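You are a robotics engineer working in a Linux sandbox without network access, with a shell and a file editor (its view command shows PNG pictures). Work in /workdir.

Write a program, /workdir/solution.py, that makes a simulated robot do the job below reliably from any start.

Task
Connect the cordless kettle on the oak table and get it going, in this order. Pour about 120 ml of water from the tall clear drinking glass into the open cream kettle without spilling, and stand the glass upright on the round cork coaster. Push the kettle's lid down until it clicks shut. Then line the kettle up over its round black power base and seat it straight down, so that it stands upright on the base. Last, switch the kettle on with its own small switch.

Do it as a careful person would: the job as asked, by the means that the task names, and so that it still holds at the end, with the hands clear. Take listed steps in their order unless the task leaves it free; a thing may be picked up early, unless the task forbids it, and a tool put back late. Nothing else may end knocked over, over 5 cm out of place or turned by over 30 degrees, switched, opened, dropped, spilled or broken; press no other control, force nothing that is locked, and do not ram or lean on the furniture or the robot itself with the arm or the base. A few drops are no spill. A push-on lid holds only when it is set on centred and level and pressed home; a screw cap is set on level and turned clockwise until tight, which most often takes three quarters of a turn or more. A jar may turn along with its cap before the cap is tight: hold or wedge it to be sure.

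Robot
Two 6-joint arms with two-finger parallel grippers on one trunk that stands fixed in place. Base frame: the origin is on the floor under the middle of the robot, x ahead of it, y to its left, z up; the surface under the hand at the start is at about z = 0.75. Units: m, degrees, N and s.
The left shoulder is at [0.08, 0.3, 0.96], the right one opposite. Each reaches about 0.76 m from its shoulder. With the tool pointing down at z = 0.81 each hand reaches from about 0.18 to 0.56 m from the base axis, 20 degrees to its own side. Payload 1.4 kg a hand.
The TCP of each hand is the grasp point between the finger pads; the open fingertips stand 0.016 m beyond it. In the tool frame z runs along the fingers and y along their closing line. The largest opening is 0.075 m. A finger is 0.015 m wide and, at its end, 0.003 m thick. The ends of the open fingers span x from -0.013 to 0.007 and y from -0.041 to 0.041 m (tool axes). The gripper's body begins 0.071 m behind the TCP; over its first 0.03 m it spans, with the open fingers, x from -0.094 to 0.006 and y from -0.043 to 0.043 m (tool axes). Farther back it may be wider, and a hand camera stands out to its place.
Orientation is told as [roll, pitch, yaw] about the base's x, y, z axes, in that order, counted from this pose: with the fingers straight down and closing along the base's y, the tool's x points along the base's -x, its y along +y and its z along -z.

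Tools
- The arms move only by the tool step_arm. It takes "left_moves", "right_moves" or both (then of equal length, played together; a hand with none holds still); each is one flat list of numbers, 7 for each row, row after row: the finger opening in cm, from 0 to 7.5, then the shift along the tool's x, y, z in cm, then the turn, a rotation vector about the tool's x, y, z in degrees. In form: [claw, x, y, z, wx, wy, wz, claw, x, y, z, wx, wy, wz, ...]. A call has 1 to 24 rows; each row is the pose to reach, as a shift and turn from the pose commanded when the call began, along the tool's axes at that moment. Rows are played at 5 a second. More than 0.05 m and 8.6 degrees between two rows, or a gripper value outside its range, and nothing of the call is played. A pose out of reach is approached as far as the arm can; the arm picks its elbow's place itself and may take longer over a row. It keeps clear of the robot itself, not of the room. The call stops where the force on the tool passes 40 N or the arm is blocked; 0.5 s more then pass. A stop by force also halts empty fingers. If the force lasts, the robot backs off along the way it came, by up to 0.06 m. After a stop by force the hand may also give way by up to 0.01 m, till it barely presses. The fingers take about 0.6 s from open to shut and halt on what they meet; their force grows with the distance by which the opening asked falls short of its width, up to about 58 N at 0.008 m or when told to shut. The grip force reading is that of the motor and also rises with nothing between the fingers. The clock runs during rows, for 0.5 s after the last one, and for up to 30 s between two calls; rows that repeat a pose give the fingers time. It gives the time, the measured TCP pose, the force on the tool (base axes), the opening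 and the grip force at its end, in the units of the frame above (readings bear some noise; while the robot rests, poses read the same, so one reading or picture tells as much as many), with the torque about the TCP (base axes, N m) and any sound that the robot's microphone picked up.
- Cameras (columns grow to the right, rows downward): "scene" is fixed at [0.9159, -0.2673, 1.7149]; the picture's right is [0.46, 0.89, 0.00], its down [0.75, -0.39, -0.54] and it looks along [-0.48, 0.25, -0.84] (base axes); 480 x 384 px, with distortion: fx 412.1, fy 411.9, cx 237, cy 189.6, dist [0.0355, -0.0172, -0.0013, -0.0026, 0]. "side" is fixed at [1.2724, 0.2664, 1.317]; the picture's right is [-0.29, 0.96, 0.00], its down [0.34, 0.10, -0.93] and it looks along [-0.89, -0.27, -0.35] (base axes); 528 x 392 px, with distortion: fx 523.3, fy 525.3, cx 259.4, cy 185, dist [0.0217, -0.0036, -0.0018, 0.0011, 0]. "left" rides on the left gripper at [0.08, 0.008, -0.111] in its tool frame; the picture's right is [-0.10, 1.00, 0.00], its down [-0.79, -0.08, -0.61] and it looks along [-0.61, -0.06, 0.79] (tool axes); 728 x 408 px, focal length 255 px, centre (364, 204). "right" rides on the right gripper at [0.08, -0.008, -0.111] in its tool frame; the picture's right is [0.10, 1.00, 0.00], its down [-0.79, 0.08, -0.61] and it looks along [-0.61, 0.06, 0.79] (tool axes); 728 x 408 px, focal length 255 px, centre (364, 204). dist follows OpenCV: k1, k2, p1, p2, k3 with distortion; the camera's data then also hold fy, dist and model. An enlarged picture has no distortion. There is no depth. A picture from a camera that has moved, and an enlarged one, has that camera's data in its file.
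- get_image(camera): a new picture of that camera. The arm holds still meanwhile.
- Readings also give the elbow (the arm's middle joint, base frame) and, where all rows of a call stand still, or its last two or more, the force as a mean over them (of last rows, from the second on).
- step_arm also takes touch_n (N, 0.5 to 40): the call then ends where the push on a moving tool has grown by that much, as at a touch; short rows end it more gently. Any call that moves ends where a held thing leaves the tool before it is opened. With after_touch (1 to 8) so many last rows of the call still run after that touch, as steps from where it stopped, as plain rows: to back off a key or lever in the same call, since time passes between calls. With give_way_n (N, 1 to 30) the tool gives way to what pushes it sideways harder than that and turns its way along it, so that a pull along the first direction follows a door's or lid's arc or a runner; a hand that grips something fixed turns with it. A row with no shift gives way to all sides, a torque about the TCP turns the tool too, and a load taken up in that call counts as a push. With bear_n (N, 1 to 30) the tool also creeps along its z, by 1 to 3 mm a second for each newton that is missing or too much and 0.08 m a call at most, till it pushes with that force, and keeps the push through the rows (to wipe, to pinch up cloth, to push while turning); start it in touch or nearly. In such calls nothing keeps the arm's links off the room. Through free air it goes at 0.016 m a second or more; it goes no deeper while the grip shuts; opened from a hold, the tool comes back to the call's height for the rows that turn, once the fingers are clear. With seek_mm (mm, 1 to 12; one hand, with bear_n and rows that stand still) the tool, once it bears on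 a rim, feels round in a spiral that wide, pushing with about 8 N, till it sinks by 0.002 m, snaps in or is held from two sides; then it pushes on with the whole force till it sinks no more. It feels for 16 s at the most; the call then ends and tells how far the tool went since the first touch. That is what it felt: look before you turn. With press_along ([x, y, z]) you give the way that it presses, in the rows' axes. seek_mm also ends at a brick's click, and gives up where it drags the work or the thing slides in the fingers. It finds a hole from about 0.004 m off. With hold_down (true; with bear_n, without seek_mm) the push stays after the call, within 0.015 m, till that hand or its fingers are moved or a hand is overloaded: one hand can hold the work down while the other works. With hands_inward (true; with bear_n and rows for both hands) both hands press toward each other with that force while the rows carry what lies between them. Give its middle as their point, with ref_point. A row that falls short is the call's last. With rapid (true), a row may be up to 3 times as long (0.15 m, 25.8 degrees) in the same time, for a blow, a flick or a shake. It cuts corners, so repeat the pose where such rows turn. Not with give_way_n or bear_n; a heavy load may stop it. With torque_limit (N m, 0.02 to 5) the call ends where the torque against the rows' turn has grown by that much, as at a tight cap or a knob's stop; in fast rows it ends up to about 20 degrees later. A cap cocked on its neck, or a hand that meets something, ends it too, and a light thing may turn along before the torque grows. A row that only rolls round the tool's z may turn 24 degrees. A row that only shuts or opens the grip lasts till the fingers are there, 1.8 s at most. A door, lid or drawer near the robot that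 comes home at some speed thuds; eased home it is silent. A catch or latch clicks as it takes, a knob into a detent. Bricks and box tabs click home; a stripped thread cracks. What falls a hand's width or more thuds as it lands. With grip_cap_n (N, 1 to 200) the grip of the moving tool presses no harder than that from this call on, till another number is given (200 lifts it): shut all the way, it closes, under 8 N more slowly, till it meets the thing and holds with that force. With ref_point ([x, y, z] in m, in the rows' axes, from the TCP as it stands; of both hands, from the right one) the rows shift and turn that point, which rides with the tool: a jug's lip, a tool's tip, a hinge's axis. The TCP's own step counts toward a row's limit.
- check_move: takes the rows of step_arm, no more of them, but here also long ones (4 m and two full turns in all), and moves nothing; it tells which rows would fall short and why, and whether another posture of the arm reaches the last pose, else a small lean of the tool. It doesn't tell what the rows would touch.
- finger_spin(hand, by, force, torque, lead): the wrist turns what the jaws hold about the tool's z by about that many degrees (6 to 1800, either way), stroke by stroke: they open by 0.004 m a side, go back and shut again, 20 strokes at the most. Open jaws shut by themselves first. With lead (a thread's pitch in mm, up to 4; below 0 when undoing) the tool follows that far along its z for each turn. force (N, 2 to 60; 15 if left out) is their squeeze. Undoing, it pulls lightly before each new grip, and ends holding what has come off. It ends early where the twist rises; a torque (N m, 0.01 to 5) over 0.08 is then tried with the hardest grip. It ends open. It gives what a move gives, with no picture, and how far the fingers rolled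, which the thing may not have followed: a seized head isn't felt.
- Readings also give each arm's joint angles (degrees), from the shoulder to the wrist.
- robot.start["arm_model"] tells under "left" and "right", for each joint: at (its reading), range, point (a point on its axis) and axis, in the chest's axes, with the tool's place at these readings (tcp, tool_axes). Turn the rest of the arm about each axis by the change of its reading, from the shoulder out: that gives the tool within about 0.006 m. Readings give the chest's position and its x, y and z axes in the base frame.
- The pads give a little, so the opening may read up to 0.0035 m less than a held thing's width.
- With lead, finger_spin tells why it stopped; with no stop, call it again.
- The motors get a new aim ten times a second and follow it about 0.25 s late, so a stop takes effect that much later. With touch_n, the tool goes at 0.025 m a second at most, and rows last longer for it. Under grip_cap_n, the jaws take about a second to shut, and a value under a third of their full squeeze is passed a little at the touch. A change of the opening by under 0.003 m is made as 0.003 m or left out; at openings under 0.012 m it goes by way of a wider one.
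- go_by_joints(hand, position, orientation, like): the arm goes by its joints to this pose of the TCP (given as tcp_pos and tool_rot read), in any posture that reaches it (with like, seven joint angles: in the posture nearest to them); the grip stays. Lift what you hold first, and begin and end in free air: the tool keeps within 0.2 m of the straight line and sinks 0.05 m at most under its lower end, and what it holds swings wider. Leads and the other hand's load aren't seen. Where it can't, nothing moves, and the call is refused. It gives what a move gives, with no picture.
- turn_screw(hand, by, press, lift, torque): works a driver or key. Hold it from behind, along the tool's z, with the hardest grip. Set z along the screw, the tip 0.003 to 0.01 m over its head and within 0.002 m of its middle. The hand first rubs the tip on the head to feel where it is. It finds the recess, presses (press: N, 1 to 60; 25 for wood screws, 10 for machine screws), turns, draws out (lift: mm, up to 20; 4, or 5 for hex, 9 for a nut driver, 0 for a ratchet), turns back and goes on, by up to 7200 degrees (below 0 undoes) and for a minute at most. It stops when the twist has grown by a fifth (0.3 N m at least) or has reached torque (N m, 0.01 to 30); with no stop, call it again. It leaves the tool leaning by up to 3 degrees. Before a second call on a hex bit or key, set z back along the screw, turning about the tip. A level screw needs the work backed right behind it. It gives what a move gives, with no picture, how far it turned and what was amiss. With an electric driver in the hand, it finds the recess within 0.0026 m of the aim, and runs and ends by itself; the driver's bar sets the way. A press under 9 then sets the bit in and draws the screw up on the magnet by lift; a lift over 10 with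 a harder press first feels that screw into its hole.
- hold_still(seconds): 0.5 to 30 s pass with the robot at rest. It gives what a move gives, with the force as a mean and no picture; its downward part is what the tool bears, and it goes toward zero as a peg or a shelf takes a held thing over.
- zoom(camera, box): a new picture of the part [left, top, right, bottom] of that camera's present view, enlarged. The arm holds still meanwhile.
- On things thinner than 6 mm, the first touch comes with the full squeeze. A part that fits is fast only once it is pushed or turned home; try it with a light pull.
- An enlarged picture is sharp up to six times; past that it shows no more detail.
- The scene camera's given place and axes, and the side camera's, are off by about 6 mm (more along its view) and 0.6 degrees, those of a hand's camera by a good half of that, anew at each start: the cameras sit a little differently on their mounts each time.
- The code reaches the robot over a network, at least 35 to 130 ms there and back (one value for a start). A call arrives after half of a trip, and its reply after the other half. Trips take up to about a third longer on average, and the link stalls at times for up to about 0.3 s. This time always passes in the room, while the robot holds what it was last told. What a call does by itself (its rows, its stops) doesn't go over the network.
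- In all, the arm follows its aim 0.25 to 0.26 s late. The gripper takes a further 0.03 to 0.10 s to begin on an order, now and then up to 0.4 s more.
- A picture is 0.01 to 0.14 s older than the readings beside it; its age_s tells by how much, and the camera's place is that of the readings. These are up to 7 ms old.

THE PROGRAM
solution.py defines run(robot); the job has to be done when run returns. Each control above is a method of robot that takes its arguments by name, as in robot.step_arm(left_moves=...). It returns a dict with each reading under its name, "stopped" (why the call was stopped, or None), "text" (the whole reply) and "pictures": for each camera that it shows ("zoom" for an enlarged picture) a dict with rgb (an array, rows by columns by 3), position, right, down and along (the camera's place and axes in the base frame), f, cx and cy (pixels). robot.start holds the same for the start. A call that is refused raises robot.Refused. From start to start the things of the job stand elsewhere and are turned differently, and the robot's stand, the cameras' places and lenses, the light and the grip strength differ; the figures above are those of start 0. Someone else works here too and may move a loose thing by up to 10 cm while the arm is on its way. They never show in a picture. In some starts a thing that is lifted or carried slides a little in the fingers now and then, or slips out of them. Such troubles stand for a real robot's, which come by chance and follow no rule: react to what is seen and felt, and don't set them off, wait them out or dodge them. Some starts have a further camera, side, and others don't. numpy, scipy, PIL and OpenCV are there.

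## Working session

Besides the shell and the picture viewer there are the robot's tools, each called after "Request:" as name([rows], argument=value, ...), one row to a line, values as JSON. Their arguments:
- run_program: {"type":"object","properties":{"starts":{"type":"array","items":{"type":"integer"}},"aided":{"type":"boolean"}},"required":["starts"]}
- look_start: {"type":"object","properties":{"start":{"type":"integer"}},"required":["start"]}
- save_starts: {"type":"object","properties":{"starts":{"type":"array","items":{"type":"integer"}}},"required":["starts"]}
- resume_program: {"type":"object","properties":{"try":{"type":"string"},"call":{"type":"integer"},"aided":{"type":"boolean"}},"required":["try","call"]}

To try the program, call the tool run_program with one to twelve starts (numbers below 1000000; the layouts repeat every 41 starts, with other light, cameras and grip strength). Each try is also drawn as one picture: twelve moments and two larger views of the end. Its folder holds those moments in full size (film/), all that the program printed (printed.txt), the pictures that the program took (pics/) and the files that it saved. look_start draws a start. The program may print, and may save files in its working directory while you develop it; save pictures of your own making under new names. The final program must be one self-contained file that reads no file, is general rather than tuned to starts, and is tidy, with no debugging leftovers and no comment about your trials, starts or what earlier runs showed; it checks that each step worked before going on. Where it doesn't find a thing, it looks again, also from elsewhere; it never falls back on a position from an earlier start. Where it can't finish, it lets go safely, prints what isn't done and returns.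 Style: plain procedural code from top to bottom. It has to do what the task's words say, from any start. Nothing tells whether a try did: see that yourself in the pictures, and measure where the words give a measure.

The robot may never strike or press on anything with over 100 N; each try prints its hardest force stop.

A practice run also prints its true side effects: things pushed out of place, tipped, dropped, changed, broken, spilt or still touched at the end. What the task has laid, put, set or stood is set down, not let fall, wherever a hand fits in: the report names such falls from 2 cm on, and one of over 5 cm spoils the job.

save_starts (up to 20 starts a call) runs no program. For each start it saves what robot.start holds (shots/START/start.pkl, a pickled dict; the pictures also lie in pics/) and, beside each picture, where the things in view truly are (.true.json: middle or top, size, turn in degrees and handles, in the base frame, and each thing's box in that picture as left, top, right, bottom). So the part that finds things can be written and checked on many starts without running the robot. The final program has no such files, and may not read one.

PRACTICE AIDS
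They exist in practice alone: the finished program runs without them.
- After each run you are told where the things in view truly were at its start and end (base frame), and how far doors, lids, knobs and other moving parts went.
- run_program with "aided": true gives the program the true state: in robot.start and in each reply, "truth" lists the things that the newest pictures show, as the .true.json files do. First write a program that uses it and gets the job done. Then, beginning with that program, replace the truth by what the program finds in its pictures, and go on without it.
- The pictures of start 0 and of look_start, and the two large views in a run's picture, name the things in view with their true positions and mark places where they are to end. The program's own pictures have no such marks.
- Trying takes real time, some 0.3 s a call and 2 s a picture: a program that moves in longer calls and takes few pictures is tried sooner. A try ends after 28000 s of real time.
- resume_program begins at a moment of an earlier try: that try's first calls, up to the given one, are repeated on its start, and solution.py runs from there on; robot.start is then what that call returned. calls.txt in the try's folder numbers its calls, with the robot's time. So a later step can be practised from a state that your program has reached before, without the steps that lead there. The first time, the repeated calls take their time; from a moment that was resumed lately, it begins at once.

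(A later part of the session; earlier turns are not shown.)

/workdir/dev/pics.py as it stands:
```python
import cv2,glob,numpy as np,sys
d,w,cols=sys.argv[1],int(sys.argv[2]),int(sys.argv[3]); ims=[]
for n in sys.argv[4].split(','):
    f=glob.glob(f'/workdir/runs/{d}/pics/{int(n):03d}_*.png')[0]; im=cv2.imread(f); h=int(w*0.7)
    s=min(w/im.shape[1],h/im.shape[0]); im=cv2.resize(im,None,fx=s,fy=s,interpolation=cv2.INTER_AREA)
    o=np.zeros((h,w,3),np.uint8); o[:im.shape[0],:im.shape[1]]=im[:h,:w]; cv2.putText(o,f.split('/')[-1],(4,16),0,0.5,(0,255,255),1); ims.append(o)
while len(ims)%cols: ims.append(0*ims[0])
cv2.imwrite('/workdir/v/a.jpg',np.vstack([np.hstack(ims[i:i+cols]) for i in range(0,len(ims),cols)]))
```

View /workdir/v/a.jpg

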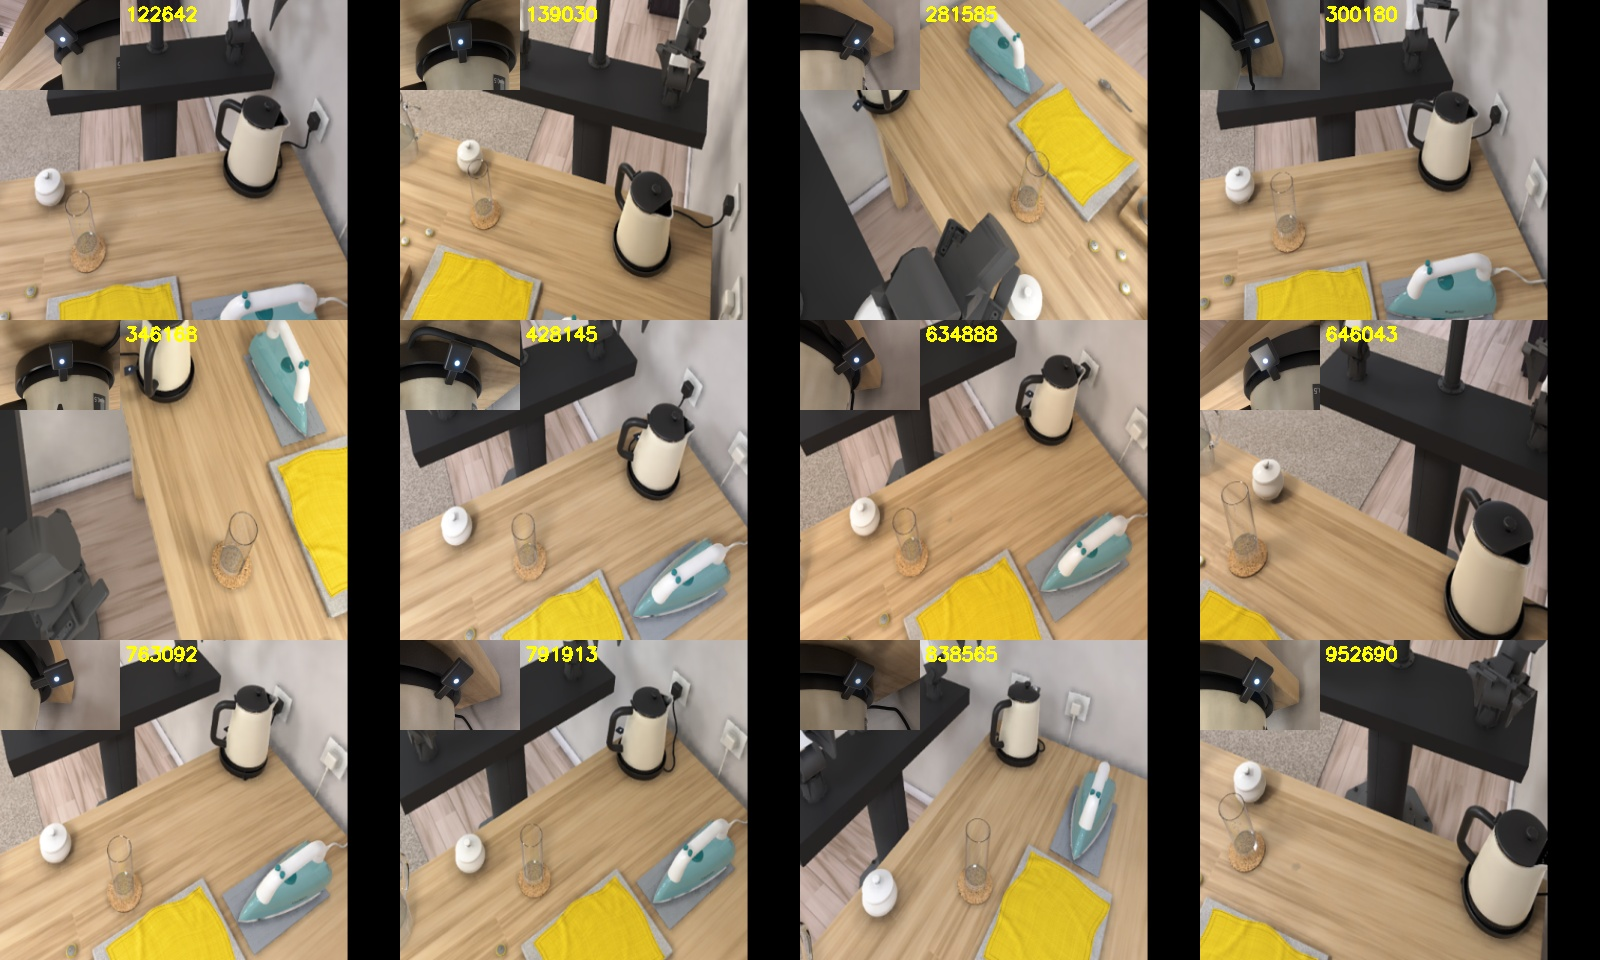

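```bash
cd /workdir; python dev/pics.py 056_start952690 530 3 13,20,227,228,229,232,249,250,251
```

```text
(no output)
```

View /workdir/v/a.jpg

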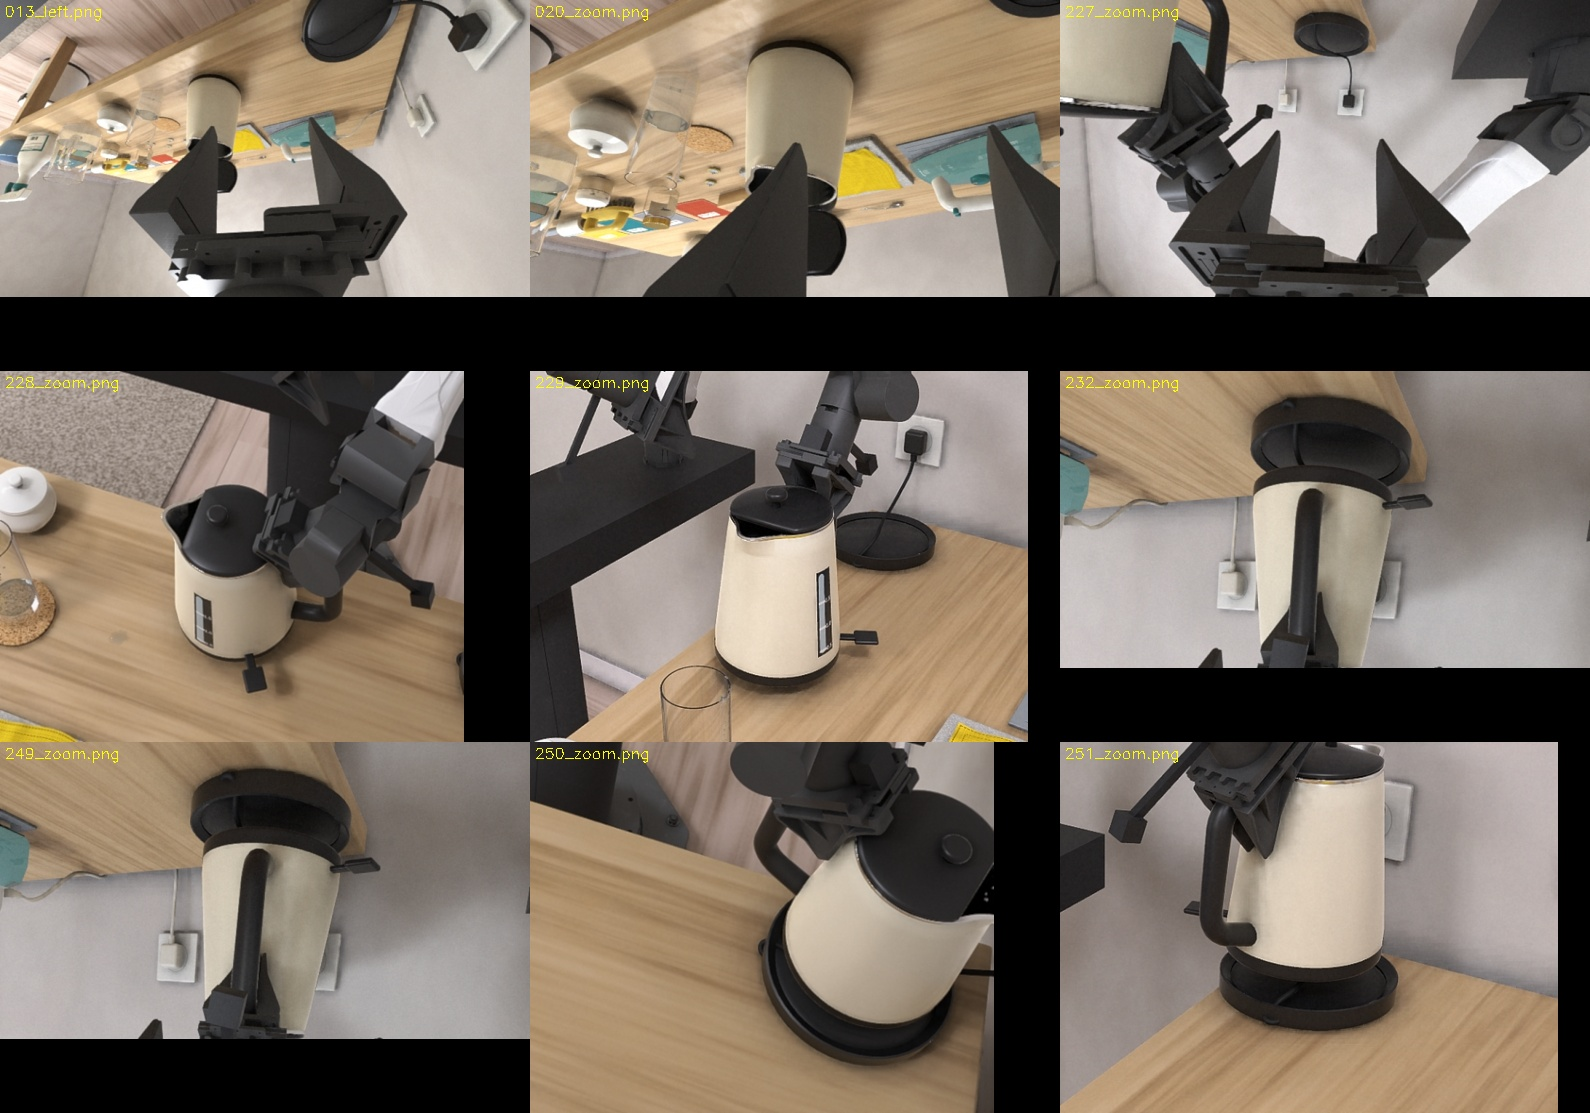

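```bash
cd /workdir; cat > dev/spot.py <<'E'
import cv2,glob,numpy as np,sys
ims=[]
for d in sys.argv[1:]:
    fs=sorted(glob.glob(f'/workdir/runs/{d}/film/*.png'))
    row=[]
    for f in (fs[0],fs[4],fs[6],fs[-1]):
        im=cv2.imread(f); h,w=im.shape[:2]
        row.append(cv2.resize(im[h//3:h*9//10,w//5:w*4//5],(400,304),interpolation=cv2.INTER_AREA))
    ims.append(np.hstack(row))
cv2.imwrite('/workdir/v/a.jpg',np.vstack(ims))
E
python dev/spot.py 056_start952690; python dev/pics.py 056_start952690 530 3 102,125,148,170,178,190; cp v/a.jpg v/b.jpg; python dev/spot.py 056_start952690
```

```text
(no output)
```

View /workdir/v/a.jpg

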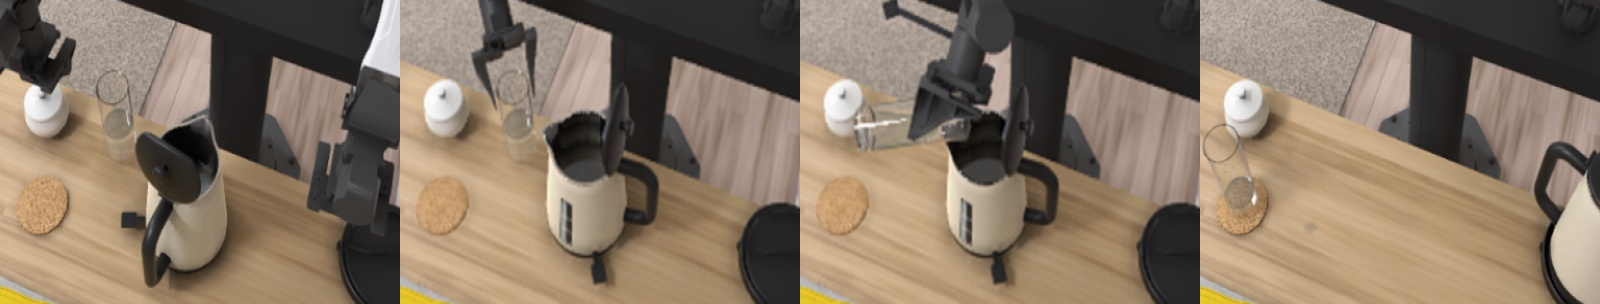

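View /workdir/v/b.jpg

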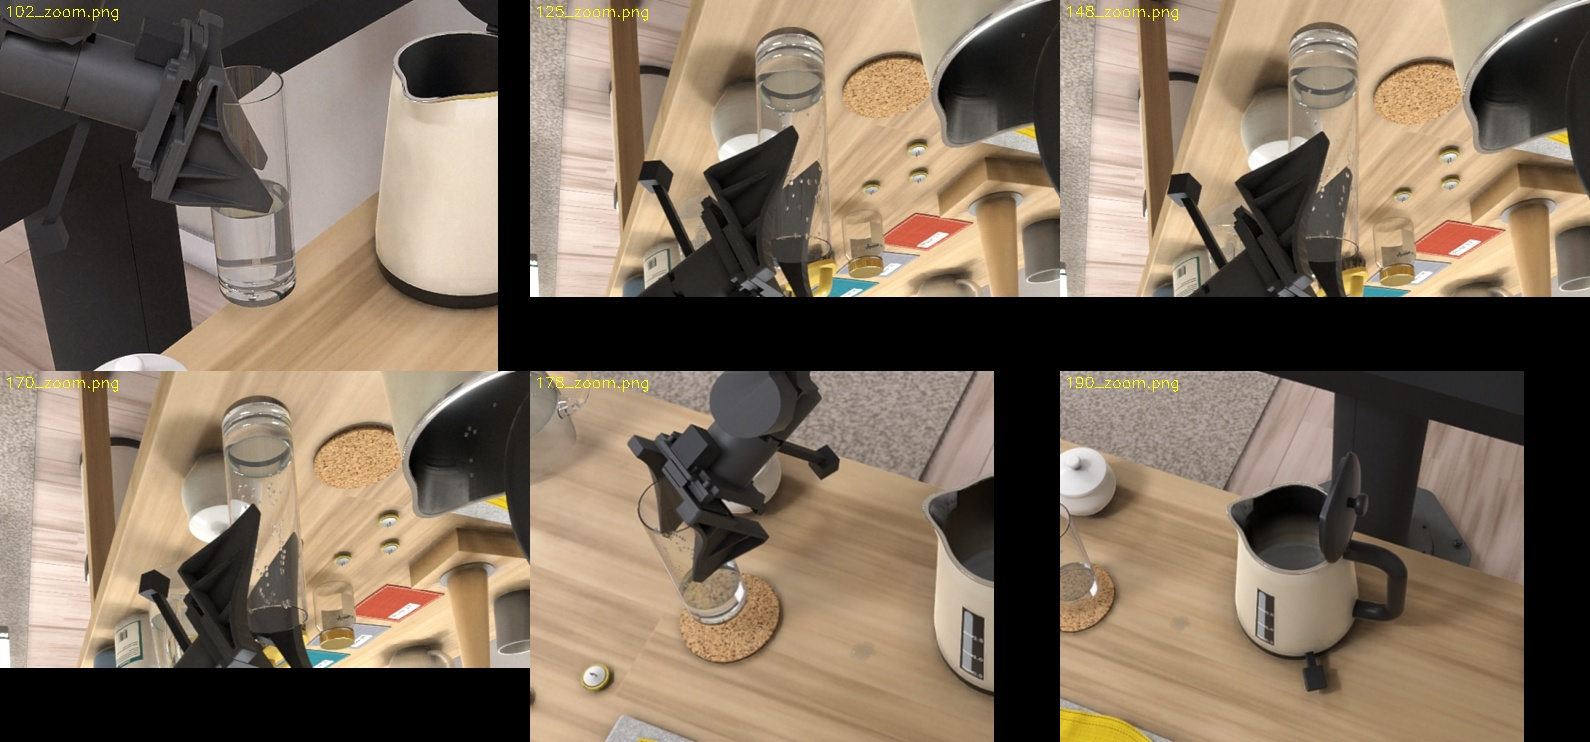

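```bash
cd /workdir; cat > dev/spot.py <<'E'
import cv2,glob,numpy as np,sys
ims=[]
for b in sys.argv[1:]:
  for d in sorted(glob.glob(f'/workdir/runs/{b}_start*')):
    fs=sorted(glob.glob(d+'/film/*.png'))
    im=cv2.imread(fs[-1]); h,w=im.shape[:2]
    im=cv2.resize(im[h*35//100:h*85//100,w*28//100:w*78//100],(266,212),interpolation=cv2.INTER_AREA)
    cv2.putText(im,d.split('start')[-1],(4,14),0,0.5,(0,255,255),1)
    ims.append(im)
while len(ims)%6: ims.append(0*ims[0])
cv2.imwrite('/workdir/v/a.jpg',np.vstack([np.hstack(ims[i:i+6]) for i in range(0,len(ims),6)]))
E
python dev/spot.py 055 056; sed -n '/^def plan_pour/,/^def stand_glass/p' src/p5* | head -260
```

```text
def plan_pour(grip):
    """The merit of the best way to pour, its direction, and how the hand is turned against that."""
    toward, spin = grid(np.arange(60, 131, 7) * DEG, np.arange(-55, -4, 10) * DEG)
    poses = pour_poses(toward[:, None], spin[:, None], POUR_TILTS)
    merits = rate("right", poses @ grip, 2 * GLASS_RADIUS, "glass", grip, FULL_GLASS)
    merits = np.minimum(merits, 2 * (0.047 - sinkage("right", poses[:, -2], "glass", grip, FULL_GLASS)))
    as_before = (toward == now["poured_by"][0]) & (spin == now["poured_by"][1])
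    best = np.argmax(merits + 0.003 * (as_before - np.abs(spin + 30 * DEG)) - 0.001 * np.abs(toward - 100 * DEG))
    return merits[best], toward[best], spin[best]


def glass_merits(T, ways):
    """For each of HEADINGS, how well the hand can take the glass at T, or leave it there."""
    spots, grip = at(*T[:3, 3]) @ rot(2, HEADINGS)[:, None], ways[-1]
    empty = supposing("glass", T, rate, "right", spots @ ways, WIDEST, "glass")
    laden = rate("right", at(z=np.array([0.025, 0.04])) @ spots @ grip, 2 * GLASS_RADIUS, "glass", grip, FULL_GLASS)
    return np.minimum(empty, laden)


def over_coaster(ways):
    """The merit of the best way to hold the glass just over the coaster, and that pose."""
    top = pose("coaster") @ at(z=COASTER_HEIGHT)
    merits, poses = glass_merits(top, ways), at(*top[:2, 3], top[2, 3] + 0.028) @ rot(2, HEADINGS)
    best = np.argmax(merits - 0.001 * np.abs(HEADINGS - 40 * DEG))
    return merits[best], poses[best]


def on_show(grip, used=()):
    """A free pose, away from those used already, in which the glass is held up to the left hand's camera."""
    x, y, z, heading = grid([0.41, 0.37, 0.45, 0.5], [-0.17, -0.13, -0.22, -0.27], [0.06, 0.12], [60, 45, 30])
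    poses = at(x, y, TABLE + z) @ rot(2, heading * DEG)
    merits = rate("right", poses[:, None] @ grip, 2 * GLASS_RADIUS, "glass", grip, FULL_GLASS)
    first, *others = [np.linalg.norm((poses - T)[:, :3, 3], axis=1) for T in [poses[0], *used]]
    return poses[np.argmax(merits - 0.03 * first - sum(0.01 * (gaps < 0.045) for gaps in others) + 1e-5 * heading)]


def plan_glass(to_pour=True):
    """The merit, heading and ways for taking the glass, such that they suit the coaster and the pouring too."""
    options = []
    for rank, ways in enumerate(GLASS_WAYS):
        merit, goal = over_coaster(ways)
        if to_pour:
            merit, goal = min(merit, plan_pour(ways[-1])[0]), on_show(ways[-1])
        merits = np.minimum(glass_merits(pose("glass"), ways), merit + 0.003)
        options += [(merit - 0.0007 * rank - 0.001 * abs(heading - yaw_of(goal)), heading, ways, goal)
                    for merit, heading in zip(merits, HEADINGS) if merit > 0]
    for option in sorted(options, key=lambda option: -option[0]):
        _, heading, ways, goal = option
        paths = carry_paths(at(*pose("glass")[:2, 3], TABLE + 0.03) @ rot(2, heading), goal)[0]
        if rate("right", paths @ ways[-1], 2 * GLASS_RADIUS, "glass", ways[-1], FULL_GLASS).max() > 0:
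            return option
    return -1, None, None, None


def look_at_hold(highest=0.128):
    """Correct the grip's height if the right camera shows that the glass has slid down; gives that view."""
    view, held = look("right"), now["held"]
    rim, clear = rim_between_fingers(view, *held["grip"][2, 3] + np.array([0.008, 0.072]))
    if clear > 0.2:
        held["grip"] = at(z=GLASS_HEIGHT - rim) @ held["grip"]
        follow()
    if held["grip"][2, 3] > highest:
        raise RuntimeError("the glass has slid down in the fingers")
    return view


def take_glass(to_pour):
    """Set the left hand to watch, then take the glass with the right one and lift it."""
    merit, heading, ways, goal = plan_glass(to_pour)
    if merit < 0:
        raise RuntimeError("there is no way to take the glass")
    stops = list(at(*pose("glass")[:3, 3]) @ rot(2, heading) @ ways)
    if to_pour:
        stops += list(pour_poses(*plan_pour(ways[-1])[1:], POUR_TILTS) @ ways[-1])
    watch("left", "glass", goal, stops + [goal @ ways[-1]])
    now["x"][SLOT["glass"]][5] = heading
    reach("right", "glass", ways, WIDEST)
    grasp("right", "glass", WIDEST, 0.059)
    lift(0.035, glass_weight())
    look_at_hold()


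def glass_weight():
    return FULL_GLASS - WATER_PER_METRE * (now["full"] - now["level"])


def wedges():
    """Tilts of the glass, and the levels at which the water stops running out at them."""
    tilts, x = np.linspace(60, 89, 200)[:, None] * DEG, np.linspace(-BORE, BORE, 200)
    depth = GLASS_HEIGHT - GLASS_FLOOR + 0.003 / np.cos(tilts) - (BORE - x) * np.tan(tilts)
    levels = GLASS_FLOOR + np.average(np.maximum(depth, 0), 1, np.sqrt(np.maximum(BORE ** 2 - x ** 2, 0)))
    return tilts[:, 0], np.minimum.accumulate(levels)


def tilt_that_keeps(level):
    tilts, levels = wedges()
    return np.interp(-level, -levels, tilts)


def read_level(readings, cameras, lowest, highest):
    """Add readings of the water's level; gives the weightiest level, and whether several agree on it clearly."""
    for view in look_at("glass", cameras):
        level, clear = water_level(view, lowest, highest)
        readings.append((level, max(clear - 0.06, 1e-6)))
    levels, weights = np.array(readings).T
    agree = np.abs(levels - levels[:, None]) < 0.005
    best = agree[np.argmax(agree @ weights)]
    sure = np.sum(weights[best] > 0.02) > 1 and weights[best].sum() > weights[~best].sum() + 0.2
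    return np.average(levels[best], weights=weights[best]), sure


def level_at_first():
    """Read the level in the standing glass; if it does not show, take one hand after the other nearer."""
    readings = []
    level, sure = read_level(readings, list(HANDS) + fixed_cameras(), *FILL_LEVELS)
    for hand in HANDS:
        if not sure:
            watch(hand, "glass", pose("glass"), [tool_pose(other_hand(hand))])
            observe("glass", [look(hand)])
            level, sure = read_level(readings, [hand], *FILL_LEVELS)
            travel(hand, survey_poses(hand)[0], WIDEST)
    if not sure:
        raise RuntimeError("the water's level is not to be seen")
    return level


def show_glass(used=()):
    """Hold the glass up to the left camera and let the water settle; gives how far it has turned between the pads."""
    axis, now["trim"]["right"] = now["held"]["grip"][2, :3], np.zeros(6)
    carry(way_to(on_show(now["held"]["grip"], used)))
    call("hold_still", seconds=2.5)
    observe_held([look_at_hold()] + look_at("glass", ["left"] + fixed_cameras()))
    return np.linalg.norm(now["held"]["grip"][2, :3] - axis)


def level_in_hand(expected, trust, lowest, highest):
    """Read the level in the shown glass, if need be against other backgrounds; the one expected has a say too."""
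    readings, used = [(expected, trust)], []
    for _ in range(3):
        if used:
            show_glass(used)
        used.append(pose("glass"))
        level, sure = read_level(readings, ["left"] + fixed_cameras(), lowest, highest)
        if sure:
            return level
    print("The water's level does not show clearly; it is judged from the pictures and from what was expected.")
    return level


def bring_to_kettle():
    """Hold the glass beside the kettle, ready to pour; gives the direction and the turn of the hand for that."""
    for _ in range(4):
        merit, toward, spin = plan_pour(now["held"]["grip"])
        if merit < 0:
            raise RuntimeError("there is no room to pour")
        carry(way_to(pour_poses(toward, spin, 0.0)))
        look_at_hold()
        if observe("kettle", look_at("kettle", ["left"])) < 0.015:
            return toward, spin
    raise RuntimeError("the kettle does not stay in its place")


def tip_glass(toward, spin, tilt):
    """Tip the glass over the kettle, wait while the water runs, and right it again."""
    before, slow = glass_weight(), min(tilt_that_keeps(now["level"]) - 3 * DEG, tilt - 3 * DEG)
    after = FULL_GLASS - WATER_PER_METRE * WANTED_DROP
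    try:
        carry(pour_poses(toward, spin, np.linspace(0, slow, 16)))
        ahead = np.clip(slow - tilt_of(pose("glass")), -4 * DEG, 4 * DEG)
        aims = np.linspace(slow, tilt + ahead - 0.7 * DEG, 8)
        carry(pour_poses(toward, spin, aims), np.linspace(before, after, 8), 0.004, 1 * DEG)
        for _ in range(5):
            call("hold_still", seconds=1.0)
            follow()
            lacking = tilt - tilt_of(pose("glass"))
            if lacking < 0.25 * DEG:
                break
            aims = aims[-1:] + min(lacking, 1.5 * DEG)
            carry(pour_poses(toward, spin, aims), None, 0.004, 1 * DEG)
        call("hold_still", seconds=2.0)
    finally:
        follow()
        now["tipped"] = tilt_of(pose("glass"))
        now["level"] = min(now["level"], np.interp(now["tipped"] - now["lag"], *wedges()))
        if still_held():
            carry(pour_poses(toward, spin, np.linspace(now["tipped"], 0, 16)), glass_weight())


def pour():
    """Pour in a few goes, reading the level after each and learning from it how far to tip."""
    if now["tipped"] is None:
        see_lid()
        if now["lid"] == 0:
            raise RuntimeError("the kettle is not open")
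        now["full"] = now["level"] = level_at_first()
    make_handy([plan_glass, plan_lid, plan_carry])
    take_glass(True)
    show_glass()
    if now["tipped"] is None:
        now["full"] = now["level"] = level_in_hand(now["level"], 0.4, *FILL_LEVELS)
    else:
        now["level"] = level_in_hand(now["level"], 0.08, now["level"] - 0.016, now["full"] + 0.005)
    goal = now["full"] - WANTED_DROP
    for _ in range(8):
        if now["level"] < goal + 0.0022:
            print(f"Poured about {(now['full'] - now['level']) / WANTED_DROP * 120:.0f} ml.")
            return
        now["poured_by"] = bring_to_kettle()
        tip_glass(*now["poured_by"], tilt_that_keeps(goal + 0.11 * (now["level"] - goal)) + now["lag"])
        # A glass that has turned between the pads was tipped less than was thought, which teaches little.
        turned = show_glass()
        expected, doubt = now["level"] + 0.13 * turned, 0.016 + 0.13 * turned
        now["level"] = level_in_hand(expected, 0.08, expected - doubt, expected + doubt)
        lacking = now["tipped"] - now["lag"] - tilt_that_keeps(now["level"])
        now["lag"] += 0.6 * np.clip(lacking, -3 * DEG, (1 if turned < 1.5 * DEG else 0.2) * DEG)
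    raise RuntimeError("the water is not down to its mark")


def plan_coaster():
    grip = now["held"]["grip"]
    merit, goal = over_coaster(np.array([grip @ now["way_out"]["right"], grip]))
    if merit < 0:
        raise RuntimeError("the coaster is out of reach")
    return goal


def stand_glass():
```

View /workdir/v/a.jpg

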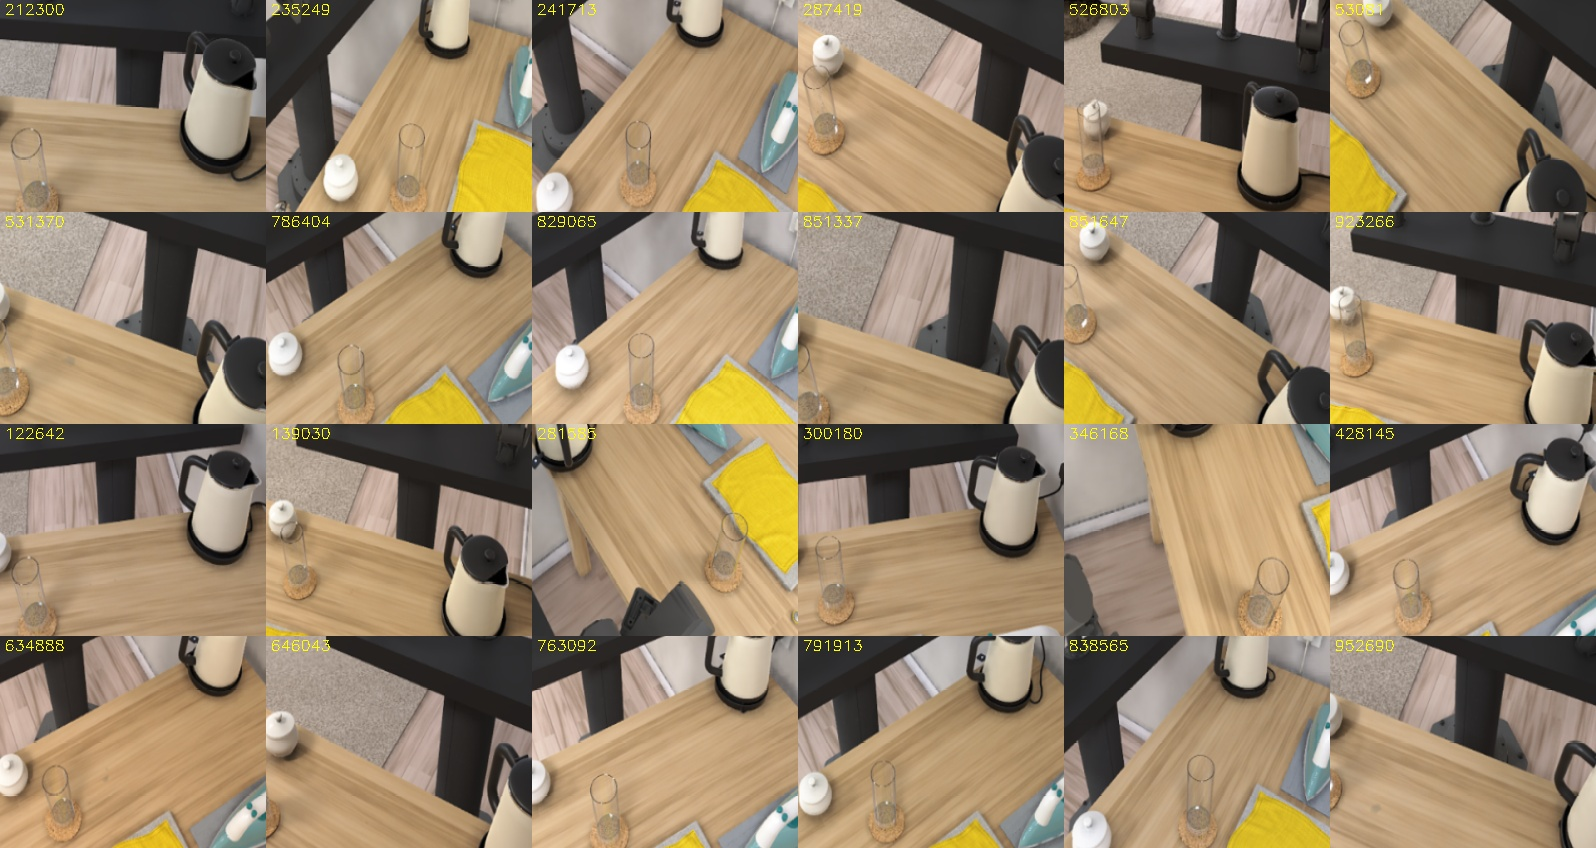

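```bash
cd /workdir; python - <<'E'
import cv2,glob,numpy as np
fs=sorted(glob.glob('/workdir/runs/056_start346168/film/*.png'))[:6]
ims=[cv2.resize(cv2.imread(f),(500,400),interpolation=cv2.INTER_AREA) for f in fs]
for i,f in zip(ims,fs): cv2.putText(i,f.split('/')[-1],(4,14),0,0.5,(0,255,255),1)
cv2.imwrite('/workdir/v/a.jpg',np.vstack([np.hstack(ims[:3]),np.hstack(ims[3:])]))
E
grep -n "is not where it was" -B22 -A3 src/p4* | head -80; sed -n 20,75p runs/056_start346168/calls.txt | cut -c1-110
```

```text
71-
72-
73-def observe(name, views):
74-    """Update a standing thing from new views, and from more if need be; gives how far it has gone."""
75-    before, views = pose(name), list(views)
76-    loosen(name, spread([0.0015, 0.0015, 0], [0, 0, name == "kettle"]))
77-    kept = snapshot()
78-    merits = [take_in(view, name) for view in views]
79-    for camera in list(HANDS) + fixed_cameras():
80-        if not convincing(merits) and all(view["camera"] != camera for view in views):
81-            views += look_at(name, [camera], 0.1)
82-            merits.append(take_in(views[-1], name))
83-    if convincing(merits) and unlike(before, pose(name)) > 0.015:
84-        # The thing has moved, so its old place must not be used to correct the cameras.
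85-        T = pose(name)
86-        restore(kept)
87-        stands_at(name, T, 0.012, 5)
88-        merits = [take_in(view, name) for view in views]
89-    if not convincing(merits):
90-        restore(kept)
91-        faintly_there = min(merits) > -0.06 and max(merits) > 0
92-        if not find(name, views, before[:2, 3] - 0.13, before[:2, 3] + 0.13) and not faintly_there:
93:            raise RuntimeError(f"the {name} is not where it was")
94-    return unlike(before, pose(name))
95-
96-
20 27.4 s zoom
21 27.5 s zoom
22 28.8 s zoom
23 28.9 s zoom
24 28.9 s zoom
25 29.0 s zoom
26 33.9 s step_arm
27 33.9 s get_image
28 35.5 s step_arm
29 36.8 s step_arm
30 36.8 s get_image
31 38.6 s step_arm
32 38.6 s get_image
33 40.3 s step_arm
34 40.4 s get_image
35 41.7 s step_arm
36 42.9 s step_arm
37 47.4 s step_arm
38 49.4 s step_arm
39 49.4 s get_image
40 49.4 s zoom
41 49.9 s zoom
42 50.0 s zoom
43 61.9 s step_arm
44 62.8 s step_arm
45 64.5 s step_arm
46 66.1 s step_arm
47 68.9 s step_arm
48 70.6 s step_arm
49 71.8 s step_arm
50 73.0 s step_arm
51 74.1 s step_arm
52 74.2 s get_image
53 74.3 s get_image
54 74.4 s zoom
55 74.4 s zoom
56 74.5 s zoom
57 74.5 s zoom
58 74.6 s zoom
59 77.9 s zoom
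60 78.0 s zoom
61 78.0 s zoom
62 78.0 s zoom
63 79.3 s zoom
64 79.4 s zoom
65 79.4 s zoom
66 79.5 s zoom
67 84.0 s step_arm
68 84.0 s get_image
69 85.7 s step_arm
70 85.8 s get_image
71 87.5 s step_arm
72 87.5 s get_image
73 89.6 s step_arm
74 89.6 s get_image
75 91.0 s step_arm
```

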